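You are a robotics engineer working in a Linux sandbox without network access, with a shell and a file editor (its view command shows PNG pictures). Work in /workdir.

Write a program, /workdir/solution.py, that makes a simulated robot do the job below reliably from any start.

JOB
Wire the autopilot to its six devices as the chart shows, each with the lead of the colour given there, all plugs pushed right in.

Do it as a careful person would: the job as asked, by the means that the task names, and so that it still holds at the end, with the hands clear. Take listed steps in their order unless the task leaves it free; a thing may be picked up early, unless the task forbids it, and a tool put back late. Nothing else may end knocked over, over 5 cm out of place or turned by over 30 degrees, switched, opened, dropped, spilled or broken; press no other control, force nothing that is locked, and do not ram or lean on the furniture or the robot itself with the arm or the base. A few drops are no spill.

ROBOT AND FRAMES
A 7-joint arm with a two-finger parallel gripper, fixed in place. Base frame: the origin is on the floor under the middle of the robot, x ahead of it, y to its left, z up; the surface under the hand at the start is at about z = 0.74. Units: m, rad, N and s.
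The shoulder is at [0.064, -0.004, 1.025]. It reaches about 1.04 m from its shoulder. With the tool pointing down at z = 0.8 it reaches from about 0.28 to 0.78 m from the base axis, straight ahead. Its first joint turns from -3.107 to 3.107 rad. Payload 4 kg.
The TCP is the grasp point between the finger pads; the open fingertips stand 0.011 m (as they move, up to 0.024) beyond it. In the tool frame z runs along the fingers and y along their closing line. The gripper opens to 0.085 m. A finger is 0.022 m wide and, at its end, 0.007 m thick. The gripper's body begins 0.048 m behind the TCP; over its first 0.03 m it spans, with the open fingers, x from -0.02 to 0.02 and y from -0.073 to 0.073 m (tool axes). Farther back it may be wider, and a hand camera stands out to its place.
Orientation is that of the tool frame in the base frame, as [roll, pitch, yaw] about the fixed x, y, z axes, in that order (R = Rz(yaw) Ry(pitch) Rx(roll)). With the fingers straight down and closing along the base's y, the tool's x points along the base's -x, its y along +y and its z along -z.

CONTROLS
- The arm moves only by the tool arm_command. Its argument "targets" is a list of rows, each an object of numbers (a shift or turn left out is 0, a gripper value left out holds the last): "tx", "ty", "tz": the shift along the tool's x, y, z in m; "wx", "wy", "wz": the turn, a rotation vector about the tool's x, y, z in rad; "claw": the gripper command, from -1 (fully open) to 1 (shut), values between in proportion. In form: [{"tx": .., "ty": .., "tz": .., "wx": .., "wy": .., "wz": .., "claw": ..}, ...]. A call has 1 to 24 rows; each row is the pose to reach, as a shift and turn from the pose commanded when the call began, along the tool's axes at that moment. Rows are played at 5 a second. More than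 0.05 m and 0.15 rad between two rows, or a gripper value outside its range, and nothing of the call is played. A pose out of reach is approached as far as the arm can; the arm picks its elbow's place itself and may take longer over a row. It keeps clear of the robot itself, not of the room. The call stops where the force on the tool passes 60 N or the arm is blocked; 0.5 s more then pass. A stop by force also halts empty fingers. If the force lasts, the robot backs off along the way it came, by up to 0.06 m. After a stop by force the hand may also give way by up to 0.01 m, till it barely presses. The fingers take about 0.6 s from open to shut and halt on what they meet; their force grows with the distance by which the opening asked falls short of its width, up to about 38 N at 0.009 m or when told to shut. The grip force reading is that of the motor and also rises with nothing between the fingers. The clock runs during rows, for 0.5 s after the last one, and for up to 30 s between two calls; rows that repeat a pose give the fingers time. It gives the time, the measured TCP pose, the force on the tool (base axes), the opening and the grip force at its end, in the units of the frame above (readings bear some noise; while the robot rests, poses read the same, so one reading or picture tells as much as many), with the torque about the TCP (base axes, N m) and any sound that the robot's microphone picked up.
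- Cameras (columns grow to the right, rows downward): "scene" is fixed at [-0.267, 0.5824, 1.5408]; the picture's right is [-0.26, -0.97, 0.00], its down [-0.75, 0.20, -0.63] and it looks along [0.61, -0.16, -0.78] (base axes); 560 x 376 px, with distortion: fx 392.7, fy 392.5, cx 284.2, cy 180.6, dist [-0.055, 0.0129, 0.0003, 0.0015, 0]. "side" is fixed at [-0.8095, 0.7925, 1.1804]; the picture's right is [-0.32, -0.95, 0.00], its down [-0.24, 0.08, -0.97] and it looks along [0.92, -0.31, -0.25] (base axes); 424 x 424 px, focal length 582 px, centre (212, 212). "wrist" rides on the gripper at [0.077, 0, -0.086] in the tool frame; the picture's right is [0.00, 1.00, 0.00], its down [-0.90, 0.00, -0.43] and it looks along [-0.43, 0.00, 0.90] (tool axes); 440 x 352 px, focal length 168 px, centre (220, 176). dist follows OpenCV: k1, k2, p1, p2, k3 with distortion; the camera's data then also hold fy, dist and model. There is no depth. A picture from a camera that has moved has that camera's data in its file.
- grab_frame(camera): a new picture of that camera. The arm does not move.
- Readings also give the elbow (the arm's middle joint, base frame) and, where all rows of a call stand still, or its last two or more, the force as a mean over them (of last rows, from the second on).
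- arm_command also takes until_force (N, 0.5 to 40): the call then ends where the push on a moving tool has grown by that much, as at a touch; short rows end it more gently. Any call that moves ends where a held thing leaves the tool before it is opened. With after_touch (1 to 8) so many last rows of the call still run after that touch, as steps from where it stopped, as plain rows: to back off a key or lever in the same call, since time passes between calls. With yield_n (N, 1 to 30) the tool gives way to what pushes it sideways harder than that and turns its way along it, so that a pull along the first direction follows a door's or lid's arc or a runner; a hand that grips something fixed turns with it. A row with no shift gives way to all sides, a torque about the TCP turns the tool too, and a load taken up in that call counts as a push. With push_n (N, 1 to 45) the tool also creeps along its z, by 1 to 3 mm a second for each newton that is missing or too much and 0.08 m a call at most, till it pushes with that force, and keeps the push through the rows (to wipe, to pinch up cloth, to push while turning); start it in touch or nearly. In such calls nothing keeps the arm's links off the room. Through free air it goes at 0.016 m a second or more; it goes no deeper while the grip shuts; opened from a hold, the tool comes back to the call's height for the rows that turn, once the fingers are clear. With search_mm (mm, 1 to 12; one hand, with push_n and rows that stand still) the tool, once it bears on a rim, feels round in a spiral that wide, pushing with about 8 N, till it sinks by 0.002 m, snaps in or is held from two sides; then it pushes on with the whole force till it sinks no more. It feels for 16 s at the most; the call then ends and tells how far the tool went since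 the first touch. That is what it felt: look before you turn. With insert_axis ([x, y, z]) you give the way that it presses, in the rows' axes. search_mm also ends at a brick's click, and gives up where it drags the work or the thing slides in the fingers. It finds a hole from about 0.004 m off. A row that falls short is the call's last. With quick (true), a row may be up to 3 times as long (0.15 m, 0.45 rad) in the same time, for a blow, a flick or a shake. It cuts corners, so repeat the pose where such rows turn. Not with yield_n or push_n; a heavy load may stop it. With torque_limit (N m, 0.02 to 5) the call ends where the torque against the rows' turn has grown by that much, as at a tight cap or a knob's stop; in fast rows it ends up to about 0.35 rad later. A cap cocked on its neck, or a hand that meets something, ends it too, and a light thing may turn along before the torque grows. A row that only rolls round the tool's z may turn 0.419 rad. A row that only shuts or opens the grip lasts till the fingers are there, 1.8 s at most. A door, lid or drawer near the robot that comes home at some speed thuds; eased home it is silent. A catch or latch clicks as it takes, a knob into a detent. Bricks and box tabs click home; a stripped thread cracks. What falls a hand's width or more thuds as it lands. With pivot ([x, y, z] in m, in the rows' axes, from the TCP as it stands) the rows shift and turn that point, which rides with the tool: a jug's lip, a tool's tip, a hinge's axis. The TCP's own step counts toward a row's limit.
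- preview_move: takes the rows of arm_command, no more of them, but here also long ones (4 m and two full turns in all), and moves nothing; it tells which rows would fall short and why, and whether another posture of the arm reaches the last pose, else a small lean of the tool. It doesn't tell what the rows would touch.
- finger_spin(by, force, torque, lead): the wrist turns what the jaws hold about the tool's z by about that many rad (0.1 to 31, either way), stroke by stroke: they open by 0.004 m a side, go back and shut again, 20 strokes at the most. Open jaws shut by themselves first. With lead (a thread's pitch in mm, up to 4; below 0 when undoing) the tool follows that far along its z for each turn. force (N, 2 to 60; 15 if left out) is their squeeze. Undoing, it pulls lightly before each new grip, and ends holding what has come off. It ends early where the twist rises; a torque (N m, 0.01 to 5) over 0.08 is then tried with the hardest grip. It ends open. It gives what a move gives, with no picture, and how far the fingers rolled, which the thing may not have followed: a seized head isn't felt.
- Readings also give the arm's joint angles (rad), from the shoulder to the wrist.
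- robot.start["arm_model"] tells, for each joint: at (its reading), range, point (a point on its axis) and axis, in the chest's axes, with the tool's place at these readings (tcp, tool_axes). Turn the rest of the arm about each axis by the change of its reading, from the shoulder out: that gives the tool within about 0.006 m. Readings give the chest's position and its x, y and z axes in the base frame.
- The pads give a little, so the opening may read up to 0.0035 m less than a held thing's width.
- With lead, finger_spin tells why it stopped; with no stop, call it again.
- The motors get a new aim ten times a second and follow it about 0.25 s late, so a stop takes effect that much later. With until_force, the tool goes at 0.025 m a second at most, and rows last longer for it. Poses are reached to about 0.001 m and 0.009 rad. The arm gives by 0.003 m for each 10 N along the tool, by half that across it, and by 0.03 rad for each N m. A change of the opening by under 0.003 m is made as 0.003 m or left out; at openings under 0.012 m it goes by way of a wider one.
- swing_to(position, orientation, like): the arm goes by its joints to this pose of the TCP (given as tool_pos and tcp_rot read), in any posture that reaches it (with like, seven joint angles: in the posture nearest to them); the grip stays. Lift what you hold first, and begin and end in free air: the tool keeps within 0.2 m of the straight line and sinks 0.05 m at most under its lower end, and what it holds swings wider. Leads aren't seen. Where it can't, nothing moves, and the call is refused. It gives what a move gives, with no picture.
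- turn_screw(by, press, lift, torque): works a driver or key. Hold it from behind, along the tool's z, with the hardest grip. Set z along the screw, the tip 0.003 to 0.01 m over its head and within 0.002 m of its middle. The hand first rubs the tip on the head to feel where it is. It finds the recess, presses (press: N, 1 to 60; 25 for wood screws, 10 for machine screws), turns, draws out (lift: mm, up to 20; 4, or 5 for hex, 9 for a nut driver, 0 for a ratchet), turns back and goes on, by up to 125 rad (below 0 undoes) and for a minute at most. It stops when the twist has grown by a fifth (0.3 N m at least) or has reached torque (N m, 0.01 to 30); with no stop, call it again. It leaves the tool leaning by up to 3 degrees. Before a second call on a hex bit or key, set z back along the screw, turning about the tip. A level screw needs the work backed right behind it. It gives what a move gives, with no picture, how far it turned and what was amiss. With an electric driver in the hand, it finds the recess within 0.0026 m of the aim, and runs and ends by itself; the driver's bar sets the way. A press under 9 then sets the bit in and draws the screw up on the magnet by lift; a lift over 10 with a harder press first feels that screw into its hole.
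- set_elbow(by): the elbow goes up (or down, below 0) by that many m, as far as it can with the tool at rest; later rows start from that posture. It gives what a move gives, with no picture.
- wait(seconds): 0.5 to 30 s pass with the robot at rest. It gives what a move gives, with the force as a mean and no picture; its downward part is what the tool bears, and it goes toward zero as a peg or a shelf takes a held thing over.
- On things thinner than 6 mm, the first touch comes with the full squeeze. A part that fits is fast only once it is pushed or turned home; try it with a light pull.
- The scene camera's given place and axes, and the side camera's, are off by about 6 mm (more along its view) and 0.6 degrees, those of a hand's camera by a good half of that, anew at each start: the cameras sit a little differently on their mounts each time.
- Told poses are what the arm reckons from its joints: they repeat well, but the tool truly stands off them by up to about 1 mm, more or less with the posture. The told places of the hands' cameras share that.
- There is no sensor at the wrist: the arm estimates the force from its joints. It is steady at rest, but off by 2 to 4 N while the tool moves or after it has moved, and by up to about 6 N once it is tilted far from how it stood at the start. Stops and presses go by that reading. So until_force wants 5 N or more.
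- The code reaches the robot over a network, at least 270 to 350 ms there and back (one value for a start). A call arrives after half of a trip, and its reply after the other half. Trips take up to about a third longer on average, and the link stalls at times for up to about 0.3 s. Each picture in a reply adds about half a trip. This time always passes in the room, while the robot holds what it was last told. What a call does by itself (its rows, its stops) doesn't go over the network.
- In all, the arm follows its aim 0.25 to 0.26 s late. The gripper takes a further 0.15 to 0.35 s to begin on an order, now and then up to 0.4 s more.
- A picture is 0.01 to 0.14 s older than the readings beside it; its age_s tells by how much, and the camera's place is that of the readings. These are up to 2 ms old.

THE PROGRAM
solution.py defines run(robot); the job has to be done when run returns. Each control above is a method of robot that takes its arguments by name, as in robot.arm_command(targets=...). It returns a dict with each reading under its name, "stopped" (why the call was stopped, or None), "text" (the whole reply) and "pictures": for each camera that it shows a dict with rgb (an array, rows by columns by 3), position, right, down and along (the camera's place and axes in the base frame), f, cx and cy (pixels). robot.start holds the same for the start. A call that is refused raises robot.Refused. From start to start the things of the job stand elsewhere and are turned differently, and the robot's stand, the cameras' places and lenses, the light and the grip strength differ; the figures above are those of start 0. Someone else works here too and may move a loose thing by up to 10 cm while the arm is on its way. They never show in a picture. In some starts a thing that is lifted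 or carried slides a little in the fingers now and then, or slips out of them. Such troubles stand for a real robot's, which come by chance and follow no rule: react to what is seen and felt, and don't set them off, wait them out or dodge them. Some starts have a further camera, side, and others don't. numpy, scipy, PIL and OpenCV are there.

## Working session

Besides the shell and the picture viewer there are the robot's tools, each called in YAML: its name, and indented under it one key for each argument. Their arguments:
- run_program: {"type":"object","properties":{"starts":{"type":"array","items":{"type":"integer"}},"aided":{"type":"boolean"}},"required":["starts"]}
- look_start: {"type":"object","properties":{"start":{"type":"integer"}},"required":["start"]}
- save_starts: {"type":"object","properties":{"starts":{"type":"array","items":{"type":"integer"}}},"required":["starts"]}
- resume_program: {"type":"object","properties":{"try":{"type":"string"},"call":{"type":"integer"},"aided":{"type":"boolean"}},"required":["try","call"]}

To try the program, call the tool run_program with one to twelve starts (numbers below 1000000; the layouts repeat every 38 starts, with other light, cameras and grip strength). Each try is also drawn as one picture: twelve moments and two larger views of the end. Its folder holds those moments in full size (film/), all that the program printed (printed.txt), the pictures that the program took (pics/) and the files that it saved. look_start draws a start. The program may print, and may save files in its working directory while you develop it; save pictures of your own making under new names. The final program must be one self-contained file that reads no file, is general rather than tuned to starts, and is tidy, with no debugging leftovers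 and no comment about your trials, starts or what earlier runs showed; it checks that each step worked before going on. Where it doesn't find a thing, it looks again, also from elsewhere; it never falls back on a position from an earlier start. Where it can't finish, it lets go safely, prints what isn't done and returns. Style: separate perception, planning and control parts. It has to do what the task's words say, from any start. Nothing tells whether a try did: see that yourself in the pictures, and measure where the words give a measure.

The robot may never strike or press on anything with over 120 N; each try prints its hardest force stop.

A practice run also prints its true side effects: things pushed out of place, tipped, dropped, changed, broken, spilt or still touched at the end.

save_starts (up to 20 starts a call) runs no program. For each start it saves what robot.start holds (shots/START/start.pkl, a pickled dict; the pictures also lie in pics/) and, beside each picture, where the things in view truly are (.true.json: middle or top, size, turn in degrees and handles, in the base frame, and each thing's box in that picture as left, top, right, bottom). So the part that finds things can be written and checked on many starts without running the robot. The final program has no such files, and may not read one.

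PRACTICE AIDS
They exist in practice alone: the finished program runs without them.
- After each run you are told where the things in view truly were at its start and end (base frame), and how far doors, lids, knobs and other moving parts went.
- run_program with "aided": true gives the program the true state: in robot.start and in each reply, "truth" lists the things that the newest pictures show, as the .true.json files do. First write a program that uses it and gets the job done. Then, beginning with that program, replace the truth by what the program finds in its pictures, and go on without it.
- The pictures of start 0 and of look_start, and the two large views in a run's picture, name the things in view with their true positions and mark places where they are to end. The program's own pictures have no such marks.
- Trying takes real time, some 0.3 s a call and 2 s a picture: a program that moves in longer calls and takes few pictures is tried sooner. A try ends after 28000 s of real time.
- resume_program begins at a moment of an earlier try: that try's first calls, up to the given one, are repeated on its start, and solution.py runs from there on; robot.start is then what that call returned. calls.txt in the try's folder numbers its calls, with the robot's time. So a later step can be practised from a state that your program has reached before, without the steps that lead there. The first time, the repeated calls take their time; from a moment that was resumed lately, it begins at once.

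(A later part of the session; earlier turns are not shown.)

```bash
cd /workdir && ls && wc -l src/*.py && cat mk.sh && cat chk.py
```

```text
base.py
cal.pkl
chk.py
coarse.pkl
data.py
dbg.py
dev.py
ds.py
e1.py
e2.py
e3.py
e4.py
e5.py
e6.py
e7.py
e8.py
ed.py
face.npy
fin.py
ld.py
lg.py
lg.sh
lib.py
lib_old.py
main.tmp
mk.sh
mkx.py
mont.py
pics
runs
shots
solution.py
src
src_v1
src_v2
src_v3
src_v4
src_v5
src_v6
start0
t1.py
t10.py
t11.py
t2.py
t20.py
t21.py
t22.py
t23.py
t24.py
t25.py
t26.py
t27.py
t28.py
t2b.py
t3.py
t30.py
t31.py
t32.py
t33.py
t34.py
t35.py
t36.py
t37.py
t38.py
t39.py
t4.py
t40.py
t41.py
t42.py
t43.py
t44.py
t45.py
t46.py
t47.py
t48.py
t49.py
t5.py
t50.py
t51.py
t52.py
t53.py
t54.py
t55.py
t56.py
t6.py
t7.py
t8.py
t9.py
t_coarse.py
t_kin.py
up.py
v
x1.py
x10.py
x2.py
x3.py
x4.py
x5.py
x6.py
x7.py
x8.py
x9.py
xp.py
   90 src/a_head.py
  146 src/b_geometry.py
   55 src/c_coarse.py
   84 src/d_fine.py
   62 src/e_chart.py
  290 src/f_leads.py
  318 src/k_plan.py
  192 src/m_arm.py
  600 src/p_job.py
 1837 total
#!/bin/bash
# usage: mk.sh main.py  -> solution.py ; lib.py holds the parts alone
cat src/[a-y]_*.py > lib.py; cat lib.py $1 > solution.py; python3 -c "import solution"
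# undefined-name check
import ast,builtins,sys
src=open('solution.py').read(); t=ast.parse(src)
names=set(dir(builtins))
for n in ast.walk(t):
    if isinstance(n,(ast.FunctionDef,ast.ClassDef)): names.add(n.name)
    if isinstance(n,ast.arg): names.add(n.arg)
    if isinstance(n,ast.Name) and isinstance(n.ctx,ast.Store): names.add(n.id)
    if isinstance(n,(ast.Import,ast.ImportFrom)):
        for a in n.names: names.add((a.asname or a.name).split('.')[0])
    if isinstance(n,ast.ExceptHandler) and n.name: names.add(n.name)
used={n.id for n in ast.walk(t) if isinstance(n,ast.Name) and isinstance(n.ctx,ast.Load)}
print('undefined',used-names)
attrs={n.attr for n in ast.walk(t) if isinstance(n,ast.Attribute)}
defs={n.name for n in ast.walk(t) if isinstance(n,(ast.FunctionDef,ast.ClassDef))}|{x.id for n in t.body if isinstance(n,ast.Assign) for x in ast.walk(n) if isinstance(x,ast.Name) and isinstance(x.ctx,ast.Store)}
print('unused',{d for d in defs-used-attrs if not d.startswith('__')})
own={n.attr for n in ast.walk(t) if isinstance(n,ast.Attribute) and isinstance(n.ctx,ast.Load) and (isinstance(n.value,ast.Name) and n.value.id in('self','arm','handler') or isinstance(n.value,ast.Attribute) and n.value.attr in('arm','handler','scout'))}
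stored={n.attr for n in ast.walk(t) if isinstance(n,ast.Attribute) and isinstance(n.ctx,ast.Store)}
print('attrs?',own-stored-names)
```

```bash
cd /workdir && cat src/[a-y]_*.py | grep -v '# DBG$' | awk 'length>120{print FNR": "$0}'; python3 lg.py 032 f | tail -60
```

```text
189:     y = np.interp(height, heights, gap / 2 + np.array([FINGER_THICK, FINGER_THICK, 0.014, 0.022, 0.033, 0.044, 0.056, 0.056]))
628:     first = (np.diff(filled, prepend=-2) > 1) | (np.diff(kinds, prepend=-1) != 0) | (np.diff(cells[:, 2], prepend=1) < 0)
633:     apart = sum((pixel_kinds(view, points) == kinds[first]) & ~accounted_for(view, points, kinds[first], cells[low], kinds[low])
668:     line = np.array([np.mean([place, *nodes[near]], 0) for place, near in zip(line, tree.query_ball_point(line, 6 * MM))])
727:     return [socket for (socket, plug), out in zip(plugs.items(), proud) if out > 2.2 * MM or plug.score < SEEN_IN_SOCKET]
816:     return next((tilt for tilt in np.arange(0.1, 0.7, 0.025) if in_reach(hand_pose(position, heading, tilt), shoulder)), 0.7)
853:     pose = fingers_at(plug.pose @ [0, -4.5 * MM, 0], 0, tilt_to_reach(plug.p + UP * 0.02, 0, shoulder), SOCKET_Z - 5 * MM)
902:                 [(5.5, 0), (4, 0), (2.5, 0), (3, 1.2), (3, -1.2)], [(4.5, 0), (7, 0), (9.5, 0), (4.5, 5)], (0, 0.1, 0.2)):
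904:             bias = unsure + 0.25 * (5.5 - room + abs(shift)) + 0.3 * (back - 4.5) + floor * (0.1 + 1.5 * tilt) + 7 * lean
968:         + 8 * ramp(span, 0.28, 0.36) + 4 * ramp(span, 0.25, 0.12) + 8 * ramp(onward, 0.15, -0.02) + ramp(v, -0.16, -0.1) \
988:     slack, taut = (boot @ Pose.pitched(0.7, CORD_LENGTH + more) @ Pose.pitched(-0.9, BOOT_END) for more in (-0.028, 0.02))
1272:         """Makes the rail's frame, as yet to a centimetre or two, the arm's; looks round if the start does not show it."""
1325:         views = self.look_along([[place[0] + du, place[1] + dv, 0.1] for du, dv in ((-0.1, 0.04), (0, -0.035), (0.1, 0.04))])
1418:         rise, top, over, *laying = (brought_in_reach(pose, arm.shoulder) for pose in (start.shifted(UP * 0.16), top, *laying))
1463:         slack, taut, down = (brought_in_reach(frame @ held.inverse(), arm.shoulder) for frame in stretching_path(socket))
032_start12 .a.x 0s 
   176s blueB #8 -125,-189,6 h-1.6 true(1,0,-2 T0 y179) f100.0 body-0 0.4 gap17.0 to -115,-150 h-1.2
   0s finalA
032_start17 ...x 0s 
   0s finalA
032_start26 ...x 0s 
   0s finalA
032_start27 ...x 0s 
   0s finalA
032_start32 ...x 0s 
   0s finalA
```

```bash
cd /workdir && cat src/a_head.py src/b_geometry.py src/c_coarse.py src/d_fine.py src/e_chart.py
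```

```text
"""Wires the autopilot to its six devices as the chart shows.

The rail frame has its origin on the table under the middle of the autopilot's front:
u runs along the row of boxes from the GPS to POWER, v into their fronts, z up.
Lengths are in metres, angles in radians.
"""
import copy
import functools
import itertools
from dataclasses import dataclass, replace

import cv2
import numpy as np
from scipy import ndimage
from scipy.optimize import least_squares, minimize
from scipy.sparse.csgraph import dijkstra
from scipy.spatial import cKDTree
from scipy.spatial.transform import Rotation
from scipy.stats import siegelslopes

MM = 0.001
UP = np.array([0.0, 0.0, 1.0])
TABLE_Z = 0.74

# The arm and the hand.
UPPER_ARM, FOREARM, WRIST_TO_TCP = 0.421, 0.314, 0.309
MOST_TURN = 2.2
FULL_GAP = 0.0852
FINGER_HALF = 0.011
FINGER_THICK = 0.0078
NARROW_TIP_Z = 0.0243

# The leads.
HUES = {"red": (357, 15), "orange": (25, 13), "yellow": (50, 14), "green": (133, 40), "blue": (216, 28)}
COLOURS = [*HUES, "white"]
BARE, UNSEEN = len(COLOURS), len(COLOURS) + 1
PLUG_LENGTH = 0.025
PLUG_HEIGHT = 0.013
PIN_LENGTH = 0.009
FLAT, ROUND = 0.017, 0.013
CORD_LENGTH = 0.35
CORD_RADIUS = 0.002
CORD_STEP = 0.005
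BOOT_END = 0.0225
# A lead that hangs by one plug: the height at which its other pin meets the table,
# and how far behind the hand that plug then comes to lie.
HANGING_LENGTH = 0.376
HANGING_LAG = 0.043


# The boxes on the rail.
@dataclass(frozen=True)
class Box:
    u: float
    paint: str
    width: float = 0.052
    depth: float = 0.056


@dataclass(frozen=True)
class Socket:
    name: str
    u: float
    plug_width: float


BOXES = [Box(-0.280, "light"), Box(-0.150, "dark"), Box(0.0, "dark", 0.222, 0.066),
         Box(0.150, "teal"), Box(0.215, "purple"), Box(0.280, "red")]
PURPLE_BOX = BOXES[4]
DEVICES = [Socket("GPS", -0.280, FLAT), Socket("RECEIVER", -0.215, FLAT), Socket("BUZZER", -0.150, ROUND),
           Socket("RADIO", 0.150, FLAT), Socket("AIRSPEED", 0.215, ROUND), Socket("POWER", 0.280, ROUND)]
PORTS = [Socket(f"port {letter}", 0.034 * (k - 2.5), FLAT if k < 3 else ROUND) for k, letter in enumerate("ABCDEF")]
SOCKET_Z = 0.036
LABEL_Z = 0.062
LABEL_HALF = (0.0108, 0.0117)
TABLE_AREA = (-0.42, -0.30, 0.42, -0.004)

# The chart on its easel behind the rail: its lean, and about how high its drawing of the rail is.
CHART_LEAN = 0.5
DRAWING_Z = 0.28

# The work: how far round a plug a close look reaches, the most a lead is pulled with (N), and when to give up.
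SITE_REACH = 0.1
SEEN_IN_SOCKET = 0.5
PULL_LIMIT = 8
MOST_ATTEMPTS = 60


class Unfinished(Exception):
    """The job cannot be carried on."""


# ---------------------------------------------------------------- geometry

@dataclass
class Pose:
    """A rigid frame: the columns of R are its axes, p is its origin."""
    R: np.ndarray
    p: np.ndarray

    @classmethod
    def from_vector(cls, shift_and_turn):
        return cls(Rotation.from_rotvec(shift_and_turn[3:]).as_matrix(), np.array(shift_and_turn[:3], float))

    @classmethod
    def level(cls, x, y, z, yaw):
        return cls.from_vector([x, y, z, 0.0, 0.0, yaw])

    @classmethod
    def pitched(cls, pitch, onward=0.0):
        """The frame whose y points `pitch` above level, so far onward along that."""
        return cls.from_vector([0.0, onward * np.cos(pitch), onward * np.sin(pitch), pitch, 0.0, 0.0])

    def __matmul__(self, other):
        if isinstance(other, Pose):
            return Pose(self.R @ other.R, self.R @ other.p + self.p)
        return np.asarray(other, float) @ self.R.T + self.p

    def inverse(self):
        return Pose(self.R.T, -self.R.T @ self.p)

    def vector(self):
        return np.r_[self.p, Rotation.from_matrix(self.R).as_rotvec()]

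    def shifted(self, by):
        return Pose(self.R, self.p + by)


CAMERA_MOUNT = Pose(Rotation.from_euler("xz", [-0.4451, np.pi / 2]).as_matrix(), np.array([0.077, 0.0, -0.0862]))


def ramp(value, zero, one):
    return np.clip((value - zero) / (one - zero), 0.0, 1.0)


def unit(vector):
    return vector / np.linalg.norm(vector)


def wrapped(angle):
    return (angle + np.pi) % (2 * np.pi) - np.pi


def hue_distance(hue, other):
    return np.abs((hue - other + 180) % 360 - 180)


def grid(*axes):
    return np.stack(np.meshgrid(*axes, indexing="ij"), -1).reshape(-1, len(axes))


def ahead(heading):
    """The level direction that is turned by `heading` from the rail's v, to the left."""
    return np.array([-np.sin(heading), np.cos(heading), 0.0])


def heading_of(direction):
    return np.arctan2(-direction[0], direction[1])


def hand_heading(pose):
    return heading_of(np.cross(pose.R[:, 1], UP))


def hand_pose(position, heading=0.0, tilt=0.0):
    """Fingers down and leaning forward by `tilt`, with the hand's camera behind them."""
    z = ahead(heading) * np.sin(tilt) - UP * np.cos(tilt)
    x = -ahead(heading) * np.cos(tilt) - UP * np.sin(tilt)
    return Pose(np.c_[x, np.cross(z, x), z], np.array(position, float))


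def placed(points, spots):
    """Points (n, 3) of a level thing at each of the spots (m, 3: x, y, yaw): (m, n, 3)."""
    x, y, yaw = np.asarray(spots, float).T[:, :, None]
    cos, sin = np.cos(yaw), np.sin(yaw)
    a, b, z = points.T
    return np.stack([x + cos * a - sin * b, y + sin * a + cos * b, z + 0 * x], -1)


def tip_depth(gap):
    """How far the fingertips stand beyond the TCP: they swing forward as they close."""
    return np.interp(gap, [0.02, 0.035, 0.06, FULL_GAP], [NARROW_TIP_Z, 0.0235, 0.0195, 0.011])


def hand_girth(height, gap):
    """The half sizes of the hand along the tool's x and y at a height above the fingertips."""
    heights = [0.0, 0.014, 0.022, 0.036, 0.052, 0.07, 0.095, 0.14]
    x = np.interp(height, heights, [FINGER_HALF, FINGER_HALF, FINGER_HALF, 0.014, 0.015, 0.02, 0.022, 0.04])
    y = np.interp(height, heights, gap / 2 + np.array([FINGER_THICK, FINGER_THICK, 0.014, 0.022, 0.033, 0.044, 0.056, 0.056]))
    return x, np.minimum(y, 0.075)


class View:
    """A picture and the camera that took it; `pose` is the camera's (right, down, along)."""

    def __init__(self, picture):
        self.rgb = np.asarray(picture["rgb"], np.float32) / 255
        left, _, right = np.linalg.svd(np.array([picture[k] for k in ("right", "down", "along")]).T)
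        self.pose = Pose(left @ right, np.array(picture["position"], float))
        self.focal = np.array([picture["f"], picture.get("fy", picture["f"])])
        self.centre = np.array([picture["cx"], picture["cy"]]) - 0.5
        self.dist = np.array(picture.get("dist", np.zeros(5)), float)
        self.hidden = np.zeros(self.rgb.shape[:2], bool)

    def leads(self):
        return lead_maps(self)

    def moved_to(self, pose):
        view = copy.copy(self)
        view.pose = pose
        return view

    def project(self, points):
        local = self.pose.inverse() @ points
        flat = local[..., :2] / np.maximum(local[..., 2:], 1e-4)
        if self.dist.any():
            r2 = np.minimum((flat ** 2).sum(-1, keepdims=True), 1.5)
            flat = flat * (1 + self.dist[0] * r2 + self.dist[1] * r2 ** 2)
        return flat * self.focal + self.centre

    def on_level(self, pixels, z):
        """Where the rays through the pixels meet the level plane at height z."""
        flat = (np.asarray(pixels, float).reshape(-1, 2) - self.centre) / self.focal
        flat = flat / (1 + self.dist[0] * (flat ** 2).sum(-1, keepdims=True))
        rays = np.c_[flat, np.ones(len(flat))] @ self.pose.R.T
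        return self.pose.p + rays * (z - self.pose.p[2]) / rays[:, 2:]

    def sample(self, image, points, outside=0.0):
        """The values of an image of the picture's size at the places where the points show."""
        pixels = self.project(points)
        where = [pixels[..., 1], pixels[..., 0]]
        if image.ndim == 2:
            return ndimage.map_coordinates(image, where, order=1, cval=outside)
        return np.stack([ndimage.map_coordinates(image[..., k], where, order=1, cval=outside)
                         for k in range(image.shape[2])], -1)


# ---------------------------------------------------------------- perception: the rail

def paint_maps(rgb):
    """How much each pixel looks like the paint of each box."""
    hue, saturation, value = cv2.split(cv2.cvtColor(rgb, cv2.COLOR_RGB2HSV))
    value = value / np.percentile(value, 75)

    def near(centre, width):
        return ramp(hue_distance(hue, centre), width, width / 2)

    maps = {"red": near(358, 16) * ramp(saturation, 0.45, 0.6),
            "purple": near(280, 45) * ramp(saturation, 0.15, 0.3),
            "teal": near(170, 30) * ramp(saturation, 0.25, 0.4),
            "dark": ramp(value, 0.55, 0.4),
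            "light": ramp(value, 0.6, 0.9) * ramp(saturation, 0.45, 0.3)}
    return {name: cv2.GaussianBlur(m.astype(np.float32), (0, 0), 1.2) for name, m in maps.items()}


def climb(score, start, steps):
    """The local maximum of a score that takes a batch of parameter rows, and its value."""
    simplex = start + np.r_[np.zeros((1, len(steps))), np.diag(steps)]
    best = minimize(lambda x: -score(x[None])[0], start, method="Nelder-Mead",
                    options={"initial_simplex": simplex, "xatol": min(steps) / 40, "fatol": 1e-3})
    return best.x, -best.fun


def find_rail_roughly(views):
    """The rail frame to a centimetre or two, from the row of painted boxes; None if unseen."""
    maps = [paint_maps(view.rgb) for view in views]
    insides = [(box.paint, grid(box.u + np.linspace(-1, 1, 3 if box.width < 0.1 else 7) * (box.width / 2 - 7 * MM),
                                box.depth * np.array([0.14, 0.5, 0.86]), TABLE_Z + np.array([0.02, 0.042, 0.064])))
               for box in BOXES]

    def score(spots):
        return sum(np.log(0.03 + np.mean([view.sample(m[paint], placed(points, spots)).mean(-1)
                                          for view, m in zip(views, maps)], 0))
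                   for paint, points in insides)

    spots = []
    for view, m in zip(views, maps):
        _, _, stats, centres = cv2.connectedComponentsWithStats((m["purple"] > 0.5).astype(np.uint8))
        for blob in np.argsort(-stats[1:, cv2.CC_STAT_AREA])[:6] + 1:
            x, y, _ = view.on_level(centres[blob], TABLE_Z + 0.045)[0]
            for yaw in np.radians(np.arange(0, 360, 5)):
                origin = Pose.level(x, y, 0, yaw) @ [-PURPLE_BOX.u, -PURPLE_BOX.depth / 2, 0]
                if np.hypot(*origin[:2]) < 1.1:
                    spots.append([origin[0], origin[1], yaw])
    if not spots:
        return None
    spots = np.array(spots)
    (x, y, yaw), best = max((climb(score, spots[k], [0.02, 0.02, 0.06]) for k in np.argsort(-score(spots))[:3]),
                            key=lambda found: found[1])
    return Pose.level(x, y, TABLE_Z, yaw) if best > -9 else None


LABELS = np.array([[port.u, 0.0, LABEL_Z] for port in PORTS])


def label_outline(margin):
    """Points round a port's white label, from its middle; `margin` outside its edge."""
    a, b = np.add(LABEL_HALF, margin)
    run = np.linspace(-0.8, 0.8, 5)
    return np.array([[side * a, 0, t * LABEL_HALF[1]] for side in (-1, 1) for t in run]
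                    + [[t * LABEL_HALF[0], 0, side * b] for side in (-1, 1) for t in run])


def label_contrast(view, grey, middles, margin):
    """How much brighter it is just inside the outline of labels at these places than just outside."""
    inner, outer = (view.sample(grey, middles[..., None, :] + label_outline(m)) for m in (-margin, margin))
    return ((inner - outer) / (inner + outer + 0.05)).mean(-1)


def find_label_row(view):
    """The rail frame, from a view whose camera is given in a rough rail frame."""
    grey = cv2.GaussianBlur(view.rgb.mean(2), (0, 0), 0.7)
    spots = grid(np.arange(-0.06, 0.061, 0.003), np.arange(-0.05, 0.051, 0.003), np.arange(-0.15, 0.151, 0.025))

    def score(spots):
        return label_contrast(view, grey, placed(LABELS, spots), 2 * MM).mean(-1)

    (u, v, yaw), best = climb(score, spots[np.argmax(score(spots))], [0.002, 0.002, 0.02])
    return Pose.level(u, v, 0, yaw) if best > 0.12 else None


def label_pixels(view):
    """The middles of the labels that show well in a view: their places on the rail and in the picture."""
    grey = view.rgb.mean(2)
    shifts = grid(np.arange(-10, 10.1) * MM, [0], np.arange(-12, 12.1) * MM)
    row = LABELS + shifts[np.argmax(label_contrast(view, grey, LABELS + shifts[:, None], 1.5 * MM).mean(1))]
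    shifts = grid(np.arange(-2.4, 2.5, 0.2) * MM, [0], np.arange(-3, 3.1, 0.2) * MM)
    contrast = label_contrast(view, grey, row + shifts[:, None], 0.8 * MM)
    clear = contrast.max(0) > max(0.1, 0.8 * np.median(contrast.max(0)))
    return LABELS[clear], view.project(row + shifts[contrast.argmax(0)])[clear]


def fingertip_outline(margin):
    """Points on the outline of both wide open fingertips as the hand's camera sees them (tool frame)."""
    x, z = 0.0096 + margin, 0.0097 + margin
    inner, outer = FULL_GAP / 2 - margin, FULL_GAP / 2 + FINGER_THICK + margin
    corners = np.array([[x, outer, z - 0.006], [x, outer, z], [x, inner, z], [-x, inner, z], [-x, inner, z - 0.02]])
    points = np.concatenate([a + np.linspace(0.2, 0.8, 5)[:, None] * (b - a) for a, b in zip(corners, corners[1:])])
    return np.r_[points, points * [1, -1, 1]]


def fingertip_pixels(views):
    """Points on the open fingertips, and where they show in the hand camera's pictures."""
    grey = np.max([view.rgb.mean(2) for view in views], axis=0)
    lens = views[0].moved_to(CAMERA_MOUNT)

    def score(shifts):
        inner, outer = (lens.sample(grey, fingertip_outline(m) + shifts[:, None]) for m in (-0.6 * MM, 0.6 * MM))
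        return ((outer - inner) / (outer + inner + 0.05)).mean(-1) * 10

    shifts = grid(*[np.arange(-18, 18.1, 1.2) * MM] * 3)
    shift, _ = climb(score, shifts[np.argmax(score(shifts))], [0.5 * MM] * 3)
    points = fingertip_outline(0)[[7, 14, 27, 34]]
    return points, lens.project(points + shift)


def calibrate(views, table_views):
    """The rail's frame in the frame of the views, the hand camera's offset, and the misfit in pixels."""
    seen = [label_pixels(view) for view in views]
    tips, tip_pixels = fingertip_pixels(table_views)
    spread = np.array([4 * MM, 4 * MM, 6 * MM, 0.007, 0.007, 0.007])

    def label_misfit(x):
        rail, offset = Pose.level(x[0], x[1], x[2], x[3]), Pose.from_vector(x[4:])
        return np.concatenate([(view.moved_to(view.pose @ offset).project(rail @ points) - pixels).ravel()
                               for view, (points, pixels) in zip(views, seen)])

    def misfit(x):
        tip_misfit = views[0].moved_to(CAMERA_MOUNT @ Pose.from_vector(x[4:])).project(tips) - tip_pixels
        return np.r_[label_misfit(x), tip_misfit.ravel() / 0.3, x[4:] / spread, x[2] / (2 * MM)]

    x = least_squares(misfit, np.zeros(10), loss="soft_l1", x_scale=0.01).x
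    errors = np.abs(label_misfit(x))
    return Pose.level(*x[:4]), Pose.from_vector(x[4:]), np.median(errors) if len(errors) >= 24 else np.inf


# ---------------------------------------------------------------- perception: the chart

def on_chart(points, spots):
    """Where points (u, height) of the drawn rail are, for each of the spots (u, v, yaw, scale) of the drawing."""
    leaning = points @ np.array([[1, 0, 0], [0, np.sin(CHART_LEAN), np.cos(CHART_LEAN)]])
    return placed(leaning, spots[:, :3] * [0, 0, 1]) * spots[:, 3, None, None] \
        + np.c_[spots[:, :2], np.full(len(spots), DRAWING_Z)][:, None]


def find_drawing(view):
    """The spot of the row of boxes that the chart shows; None if unseen."""
    maps = paint_maps(view.rgb)

    def outline(box, margin):
        a, run = box.width / 2 + 3 * MM + margin, np.array([-0.6, 0, 0.6])
        return np.r_[grid(box.u + run * a, [-margin]), grid(box.u + np.array([-a, a]), 0.026 * (1 + run))]

    def score(spots):
        return sum(side * view.sample(maps[box.paint], on_chart(outline(box, -side * 4 * MM), spots)).mean(-1)
                   for box in BOXES[1:] for side in (1, -1))

    _, _, stats, centres = cv2.connectedComponentsWithStats((maps["purple"] > 0.5).astype(np.uint8))
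    blobs = view.on_level(centres[np.argsort(-stats[1:, cv2.CC_STAT_AREA])[:6] + 1], DRAWING_Z + 0.015)
    shapes = grid([0], [0], np.linspace(-0.4, 0.4, 21), np.linspace(0.5, 0.8, 16))
    purple = on_chart(np.array([[PURPLE_BOX.u, 0.026]]), shapes)[:, 0]
    spots = np.concatenate([shapes + (blob - purple)[:, :2] @ np.eye(2, 4) for blob in blobs] or [shapes])
    spot, best = max((climb(score, spots[k], [0.004, 0.01, 0.04, 0.02]) for k in np.argsort(-score(spots))[:4]),
                     key=lambda found: found[1])
    return spot if best > 1.2 else None


def read_wiring(view):
    """For each colour the two sockets, from left to right, that its line joins on the chart; None if unclear."""
    spot = find_drawing(view)
    if spot is None:
        return None
    us, depths = np.arange(-0.3, 0.3, 2 * MM), np.arange(0.006, 0.14, 2 * MM)
    sheet = view.sample(view.rgb, on_chart(grid(us, -depths), spot[None])[0])
    sheet = np.float32(sheet / np.median(sheet, 0)).reshape(len(us), len(depths), 3)
    hue, saturation, _ = cv2.split(cv2.cvtColor(sheet, cv2.COLOR_RGB2HSV))

    def line_match(fit, pair):
        a, b = np.sort(np.searchsorted(us, [socket.u for socket in pair]))
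        stubs = np.cumsum(fit[a] + fit[b]) / np.arange(1, len(depths) + 1)
        return (stubs / 4 + fit[a:b].mean(0) / 2)[6:].max()

    pairs = [{a, b} for a in DEVICES for b in PORTS if a.plug_width == b.plug_width]
    lines = []
    for colour, (centre, width) in HUES.items():
        likeness = ramp(saturation, 0.03, 0.16) / (1 + (hue_distance(hue, centre) / width) ** 2)
        fit = np.log(ndimage.maximum_filter(likeness, 5) + 0.03)
        lines += [(line_match(fit, pair), colour, pair) for pair in pairs]
    wiring, free = {}, set(DEVICES + PORTS)
    for match, colour, pair in sorted(lines, key=lambda line: -line[0]):
        if match > -1 and colour not in wiring and pair <= free:
            wiring[colour], free = pair, free - pair
    wiring["white"] = free
    if free not in pairs:
        return None
    return {colour: sorted(pair, key=lambda socket: socket.u) for colour, pair in wiring.items()}
```

```bash
cd /workdir && cat src/f_leads.py
```

```text
# ---------------------------------------------------------------- perception: the leads

@dataclass
class Plug:
    """A loose plug: the middle of its body, the way its pin points, and how far that is above level."""
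    colour: str
    p: np.ndarray
    heading: float
    width: float
    score: float
    pitch: float = 0.0

    @property
    def level_pose(self):
        return Pose.level(*self.p, self.heading)

    @property
    def pose(self):
        return self.level_pose @ Pose.pitched(self.pitch)

    @property
    def spot(self):
        return np.array([*self.p[:2], self.heading, self.p[2], self.pitch])


def hand_mask(lens, gap):
    """The pixels that the hand hides; `lens` is a view whose camera is given in the tool frame."""
    mask = np.zeros(lens.rgb.shape[:2], np.uint8)
    for side in (-1, 1):
        corners = []
        for height in (0.0, 0.022, 0.036, 0.052, 0.07):
            x, y = hand_girth(height, gap)
            corners += [[a, side * b, tip_depth(gap) - height] for a in (-x, x) for b in (gap / 2, y + 0.15 * height)]
        cv2.fillConvexPoly(mask, cv2.convexHull(np.int32(np.round(lens.project(corners)))), 1)
    mask[270:] = 1
    return ndimage.binary_dilation(mask, iterations=3)


def surroundings(image, size):
    """The median about each pixel, for values from 0 to 2.5."""
    return cv2.medianBlur(np.uint8(np.clip(image * 100, 0, 255)), size).astype(np.float32) / 100


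def hue_maps(hue, saturation):
    """How much each pixel has each lead's hue."""
    return {colour: ramp(hue_distance(hue, centre), width + 2, width - 2)
            * ramp(saturation, 0.12, 0.42 if colour == "green" else 0.6)
            for colour, (centre, width) in HUES.items()}


def lead_maps(view):
    """For each lead's colour, how much each pixel stands out in it; NaN where the hand or the glare hides that."""
    table = grid(np.arange(-0.34, 0.34, 0.005), np.arange(-0.26, -0.01, 0.005), [0])
    gain = 1 / np.nanmedian(view.sample(np.where(view.hidden[..., None], np.nan, view.rgb), table, np.nan), 0)
    rgb = view.rgb * gain
    rgb += ramp(view.rgb, 0.96, 0.99) * (rgb.max(2, keepdims=True) - rgb)
    hue, saturation, _ = cv2.split(cv2.cvtColor(rgb.astype(np.float32), cv2.COLOR_RGB2HSV))
    backdrop = np.maximum(surroundings(saturation * ~view.hidden, 61) - 0.08, 0)
    maps = hue_maps(hue, saturation - backdrop)
    pale = rgb.min(2)
    coloured = sum(hue_maps(hue, saturation).values()) > 0.2
    ground = np.maximum(surroundings(np.where(coloured | view.hidden, 1, pale), 41), 0.6)
    maps["white"] = np.where(gain.max() / ground > 1.16, ramp(pale / ground, 1.06, 1.24) * ~coloured, np.nan)
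    return {colour: np.where(view.hidden, np.nan, m).astype(np.float32) for colour, m in maps.items()}


def plug_outline(width):
    """A plug's outline from above: points, outward normals, and the half height or the radius there."""
    a, b, c = width / 2, PLUG_LENGTH / 2, 5 * MM
    rows = [[side * a, t * b, side, 0, c, 0] for side in (-1, 1) for t in (-0.7, -0.35, 0, 0.35, 0.7)]
    rows += [[t * a, b, 0, 1, c, 0] for t in (-0.5, -0.2, 0.2, 0.5)] + [[t * a, -b, 0, -1, c, 0] for t in (-0.85, 0.85)]
    rows += [[0, -b - back * MM, side, 0, 0, radius * MM] for side in (-1, 1)
             for back, radius in ((4, 3.3), (7, 3.3), (11, 2.2), (14, 2.2))]
    x, y, nx, ny, half_height, radius = np.array(rows).T
    return np.c_[x, y, 0 * x], np.c_[nx, ny, 0 * x], half_height[:, None], radius[:, None]


def plug_score(views, colour, width, spots):
    """How well a plug at each of the spots (u, v, heading, z, pitch) matches the outline of its colour."""
    def laid(points):
        along = points[:, 1, None] * np.stack([-np.sin(spots[:, 2]), np.cos(spots[:, 2]), 0 * spots[:, 2]], -1)[:, None]
        pitch = spots[:, 4, None, None]
        return placed(points, spots[:, :3]) + (np.cos(pitch) - 1) * along \
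            + (spots[:, 3, None, None] + points[:, 1, None] * np.sin(pitch)) * UP

    edge, normal, half_height, radius = plug_outline(width)
    solid = np.r_[grid([-width / 4, width / 4], np.array([-7.5, 0, 7.5]) * MM, [0]),
                  grid([0], -np.array([16.5, 19.5, 22.5, 26.5]) * MM, [0]), grid([0], np.array([19.5, 23.5]) * MM, [0])]
    weights = np.repeat([0.2 / 6, 0.2 / 4, -0.1 / 2], [6, 4, 2])
    edge, solid, normal = laid(edge), laid(solid), placed(normal, spots[:, :3] * [0, 0, 1])
    scores = []
    for view in views:
        image, margin = view.leads[colour], max(1.2 * MM, 1.3 * view.pose.p[2] / view.focal[0])
        slope = ((view.pose.p - edge) * normal).sum(-1, keepdims=True) / view.pose.p[2]
        outline = edge - UP * np.clip(slope * 10, -1, 1) * half_height + normal * radius * np.hypot(1, slope)
        inner, outer, body = (view.sample(image, points, np.nan)
                              for points in (outline - margin * normal, outline + margin * normal, solid))
        scores.append(0.6 * (inner - outer).mean(-1) + body @ weights)
    scores = np.array(scores)
    return np.nansum(scores, 0) / (np.isfinite(scores).sum(0) + 0.1)


def resting_height(pitch):
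    """The height of the middle of a pitched plug whose lowest edge is on the table."""
    return PLUG_HEIGHT / 2 * np.cos(pitch) + PLUG_LENGTH / 2 * np.abs(np.sin(pitch))


def fit_plug(views, colour, width, spot, free=3):
    """The plug that fits best near a spot (u, v, heading, z, pitch), of which the first `free` may change."""
    def score(x):
        spots = np.c_[x, np.tile(spot[free:], (len(x), 1))]
        afloat = spots[:, 3] - resting_height(spots[:, 4])
        unlikely = 0.2 * np.tanh(afloat / (2 * MM)) - 500 * np.minimum(afloat, 0) if free > 3 else 0
        return 10 * plug_score(views, colour, width, spots) - unlikely

    x, best = climb(score, spot[:free], [2 * MM, 2 * MM, 0.15, 2 * MM, 0.1][:free])
    u, v, heading, z, pitch = np.r_[x, spot[free:]]
    return Plug(colour, np.array([u, v, z]), wrapped(heading), width, best / 10, pitch)


def measure_plug(views, plug):
    """A plug with its height and pitch fitted too.

    Within the doubt of the fit it counts as lying flat; beyond that, the outline understates the pitch.
    """
    plug = max((fit_plug(views, plug.colour, plug.width, np.r_[plug.spot[:3], resting_height(pitch), pitch], 5)
                for pitch in (0, -0.2, 0.2)), key=lambda fitted: fitted.score)
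    pitch = plug.pitch * (1.3 * ramp(plug.pitch, -0.055, -0.1) + 1.2 * ramp(plug.pitch, 0.135, 0.165))
    resting = max(resting_height(plug.pitch), resting_height(pitch))
    z = plug.p[2] if plug.p[2] > resting + (2.5 + 5 * abs(pitch)) * MM else resting_height(pitch)
    return fit_plug(views, plug.colour, plug.width, np.r_[plug.spot[:3], z, pitch])


def find_plugs(views, colour, width, area):
    """The plugs of a colour that lie within an area (least u, least v, most u, most v), the clearest first."""
    us, vs = np.arange(area[0], area[2], 2 * MM), np.arange(area[1], area[3], 2 * MM)
    cells = grid(us, vs, [PLUG_HEIGHT / 2])
    seen = np.array([view.sample(view.leads[colour], cells, np.nan) for view in views])
    plan = (np.nansum(seen, 0) / (np.isfinite(seen).sum(0) + 0.01)).reshape(len(us), len(vs))
    blob = ndimage.gaussian_filter(plan, 2.5) - ndimage.gaussian_filter(plan, 10)
    peaks = np.flatnonzero((blob == ndimage.maximum_filter(blob, 5)) & (blob > 0.15))
    peaks = peaks[np.argsort(-blob.ravel()[peaks])[:10]]
    tries = grid(*[np.arange(-9, 9.1, 3) * MM] * 2, np.radians(np.arange(0, 360, 15)), [0], [0])
    spots = np.concatenate([tries + [u, v, 0, z, 0] for u, v, z in cells[peaks]] or [np.zeros((0, 5))])
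    scores = plug_score(views, colour, width, spots)
    plugs = []
    while len(plugs) < 3 and len(spots) and scores.max() > 0.3:
        spot = spots[scores.argmax()]
        plug = fit_plug(views, colour, width, spot)
        if all(np.linalg.norm(plug.p - other.p) > 0.011 for other in plugs):
            plugs.append(plug)
        inside = np.abs(plug.pose.inverse() @ spots[:, [0, 1, 3]])[:, :2] < [0.009, 0.02]
        apart = ~inside.all(1) & (np.linalg.norm(spots[:, :2] - spot[:2], axis=1) > 0.005)
        spots, scores = spots[apart], scores[apart]
    return sorted(plugs, key=lambda plug: -plug.score)


def pixel_kinds(view, points):
    """What each point's pixel shows: the number of a lead's colour, BARE or UNSEEN."""
    maps = np.nan_to_num([view.leads[colour] for colour in COLOURS])
    kinds = np.where(view.hidden, UNSEEN, np.where(maps.sum(0) > 0.4, maps.argmax(0), BARE)).astype(np.int8)
    return ndimage.map_coordinates(kinds, view.project(points).T[::-1], order=0, cval=UNSEEN)


def accounted_for(view, points, kinds, known_points, known_kinds):
    """Which of the points show in the pixels of known points of their own colour."""
    def where(points, kinds):
        columns, rows = np.clip(np.round(view.project(points)), 0, np.array(view.hidden.shape[::-1]) - 1).astype(int).T
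        return kinds, rows, columns

    taken = np.zeros((len(COLOURS), *view.hidden.shape), bool)
    taken[where(known_points, known_kinds)] = True
    return ndimage.binary_dilation(taken, np.ones((1, 3, 3)))[where(points, kinds)]


def lead_points(views, middle, reach, hanging):
    """Points on the middle lines of all leads within `reach` of a place, and their colours.

    They are the middles of upright runs of cells that no view shows to be empty. A run off
    the table counts only if two views show it apart from what lies on the table, and high up
    only for the colours of the leads that are `hanging` from a socket.
    """
    cells = grid(*[np.arange(c - reach, c + reach, 1.5 * MM) for c in middle[:2]], np.arange(-0.008, 0.07, 2 * MM))
    seen = np.array([pixel_kinds(view, cells) for view in views])
    votes = np.array([(seen == kind).sum(0) for kind in range(UNSEEN + 1)])
    filled = np.flatnonzero((votes[BARE] == 0) & (votes[:BARE].max(0) >= 2) & (votes[UNSEEN] <= len(views) - 3)
                            & (cells[:, 1] < -3 * MM))
    cells, kinds = cells[filled], votes[:BARE, filled].argmax(0)
    first = (np.diff(filled, prepend=-2) > 1) | (np.diff(kinds, prepend=-1) != 0) | (np.diff(cells[:, 2], prepend=1) < 0)
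    run = np.cumsum(first) - 1
    points = (cells[first] + cells[np.roll(first, -1)]) / 2
    lying = cells[first, 2] < 5 * MM
    low = lying[run] & (np.abs(cells[:, 2] - PLUG_HEIGHT / 2) < 7 * MM)
    apart = sum((pixel_kinds(view, points) == kinds[first]) & ~accounted_for(view, points, kinds[first], cells[low], kinds[low])
                for view in views)
    points[points[:, 2] < 4.2 * MM, 2] = CORD_RADIUS
    colours = np.array(COLOURS)[kinds[first]]
    real = (lying | (apart >= 2)) & ((points[:, 2] < 0.02) | np.isin(colours, hanging) & (points[:, 1] < -PLUG_LENGTH))
    real[real] = cKDTree(points[real]).query_ball_point(points[real], 6 * MM, return_length=True) >= 8
    return points[real], colours[real]


def table_points(views):
    """Points on all leads as if they lay flat, each from the nearest view, and their colours."""
    cells = grid(np.arange(*TABLE_AREA[::2], 2 * MM), np.arange(*TABLE_AREA[1::2], 2 * MM), [CORD_RADIUS])
    seen = np.array([pixel_kinds(view, cells) for view in views])
    distances = np.array([np.linalg.norm(cells - view.pose.p, axis=1) for view in views])
    kinds = seen[np.argmin(distances + (seen == UNSEEN), 0), np.arange(len(cells))]
    return cells[kinds < BARE], np.array(COLOURS)[kinds[kinds < BARE]]


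def trace_cord(points, start):
    """Level frames, a step apart, along the cord that the points show; they face back to where it starts."""
    nodes = np.r_[[start], points]
    tree = cKDTree(nodes)
    hops = tree.sparse_distance_matrix(tree, 0.035, output_type="coo_matrix")
    length = np.nan_to_num(dijkstra(hops, indices=0), posinf=0)
    hops.data += 5 * np.maximum(hops.data - 4 * MM, 0)
    effort, before = dijkstra(hops, indices=0, return_predecessors=True)
    end = np.argmax(2 * length - effort)
    path = [end if length[end] > 0.04 else length.argmax()]
    while path[-1]:
        path.append(before[path[-1]])
    path = nodes[path[::-1]]
    arc = np.r_[0, np.cumsum(np.linalg.norm(np.diff(path, axis=0), axis=1))]
    if arc[-1] < 3 * CORD_STEP:
        return []
    line = np.array([np.interp(np.arange(0, arc[-1], CORD_STEP), arc, values) for values in path.T]).T
    line = np.array([np.mean([place, *nodes[near]], 0) for place, near in zip(line, tree.query_ball_point(line, 6 * MM))])
    onward = ndimage.gaussian_filter1d(np.gradient(line, axis=0), 1.2, axis=0)
    return [Pose.level(*place, np.arctan2(du, -dv)) for place, (du, dv, _) in zip(line, onward)]


def guess_plugs(points, colour, width, known_end):
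    """Where a plug that cannot be made out should be: at the far end of its cord, if that shows."""
    points = points[(points[:, 1] < -PLUG_LENGTH) & (points[:, 1] > -0.28)]
    starts = points[np.argsort(np.linalg.norm(points - known_end, axis=1))[:200:40]]
    ends = [end for start in starts for end in trace_cord(points, start)[-1:]]
    ends.sort(key=lambda end: np.linalg.norm(end.p - known_end))
    return [Plug(colour, end.p + UP * 4.5 * MM, wrapped(end.vector()[5] + np.pi), width, 0.0) for end in ends[-1:]]


class Site:
    """What lies round a plug: its cord, and points on all leads. Places on its lead count from the end of its boot."""

    def __init__(self, plug, points, colours):
        self.plug, self.points, self.colours = plug, points, colours
        x, y, z = (plug.pose.inverse() @ points).T
        same = colours == plug.colour
        body = same & (np.abs(x) < plug.width / 2 + 4.5 * MM) & (np.abs(y) < PLUG_LENGTH / 2 + 4 * MM)
        pin = (colours == "white") & (np.abs(x) < plug.width / 2 + 1 * MM) & (y > 0) & (z < 6 * MM) \
            & (y < PLUG_LENGTH / 2 + PIN_LENGTH + 2 * MM)
        self.cord = trace_cord(points[same & ~body], plug.pose @ [0, -BOOT_END, 0])
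        places = np.arange(-9, len(self.cord)) * CORD_STEP
        line = np.array([plug.pose @ [0, -BOOT_END - place, 0] for place in places[:9]] + [at.p for at in self.cord])
        distance, nearest = cKDTree(line[8:] * [1, 1, 0.3]).query(points * [1, 1, 0.3])
        self.along = np.where(same & (distance < 6 * MM), places[8:][nearest], np.inf)
        self.along[body | pin] = -3 * CORD_STEP
        distance, nearest = cKDTree(line[:, :2]).query(points[:, :2])
        self.crossings = places[nearest][(distance < 3.5 * MM) & (np.abs(self.along - places[nearest]) > 0.04)]

    def obstacles(self, along=0.0):
        """The points of everything but the lead's own stretch about a place along its cord."""
        return self.points[np.abs(self.along - along) > 0.03]

    def burden(self, first, last):
        """How likely it is, from 0 to 1, that lifting a stretch of the lead takes another cord up with it."""
        apart = np.maximum(first - self.crossings, self.crossings - last)
        return ramp(np.sort(np.r_[apart, [1] * 3])[2], 0.028, 0.012)


def seated_plug(socket, colour):
    return Plug(colour, np.array([socket.u, -PLUG_LENGTH / 2, SOCKET_Z]), 0.0, socket.plug_width, 0.0)


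def plug_in_socket(views, socket, colour):
    """The plug of that colour as it sits in a socket; its score is low if there is none."""
    spots = grid([socket.u], -PLUG_LENGTH / 2 - np.arange(-2, PIN_LENGTH / MM) * MM, [0], [SOCKET_Z], [0])
    nearest = sorted(views, key=lambda view: abs(view.pose.p[0] - socket.u))[:2]
    scores = plug_score(nearest, colour, socket.plug_width, spots)
    return fit_plug(nearest, colour, socket.plug_width, spots[scores.argmax()], 2)


def standing_out(plugs):
    """The sockets whose plug does not show well, or stands out of the line that the others make."""
    u, v = np.array([plug.p[:2] for plug in plugs.values()]).T
    proud = np.polyval(siegelslopes(v, u), u) - v
    return [socket for (socket, plug), out in zip(plugs.items(), proud) if out > 2.2 * MM or plug.score < SEEN_IN_SOCKET]
```

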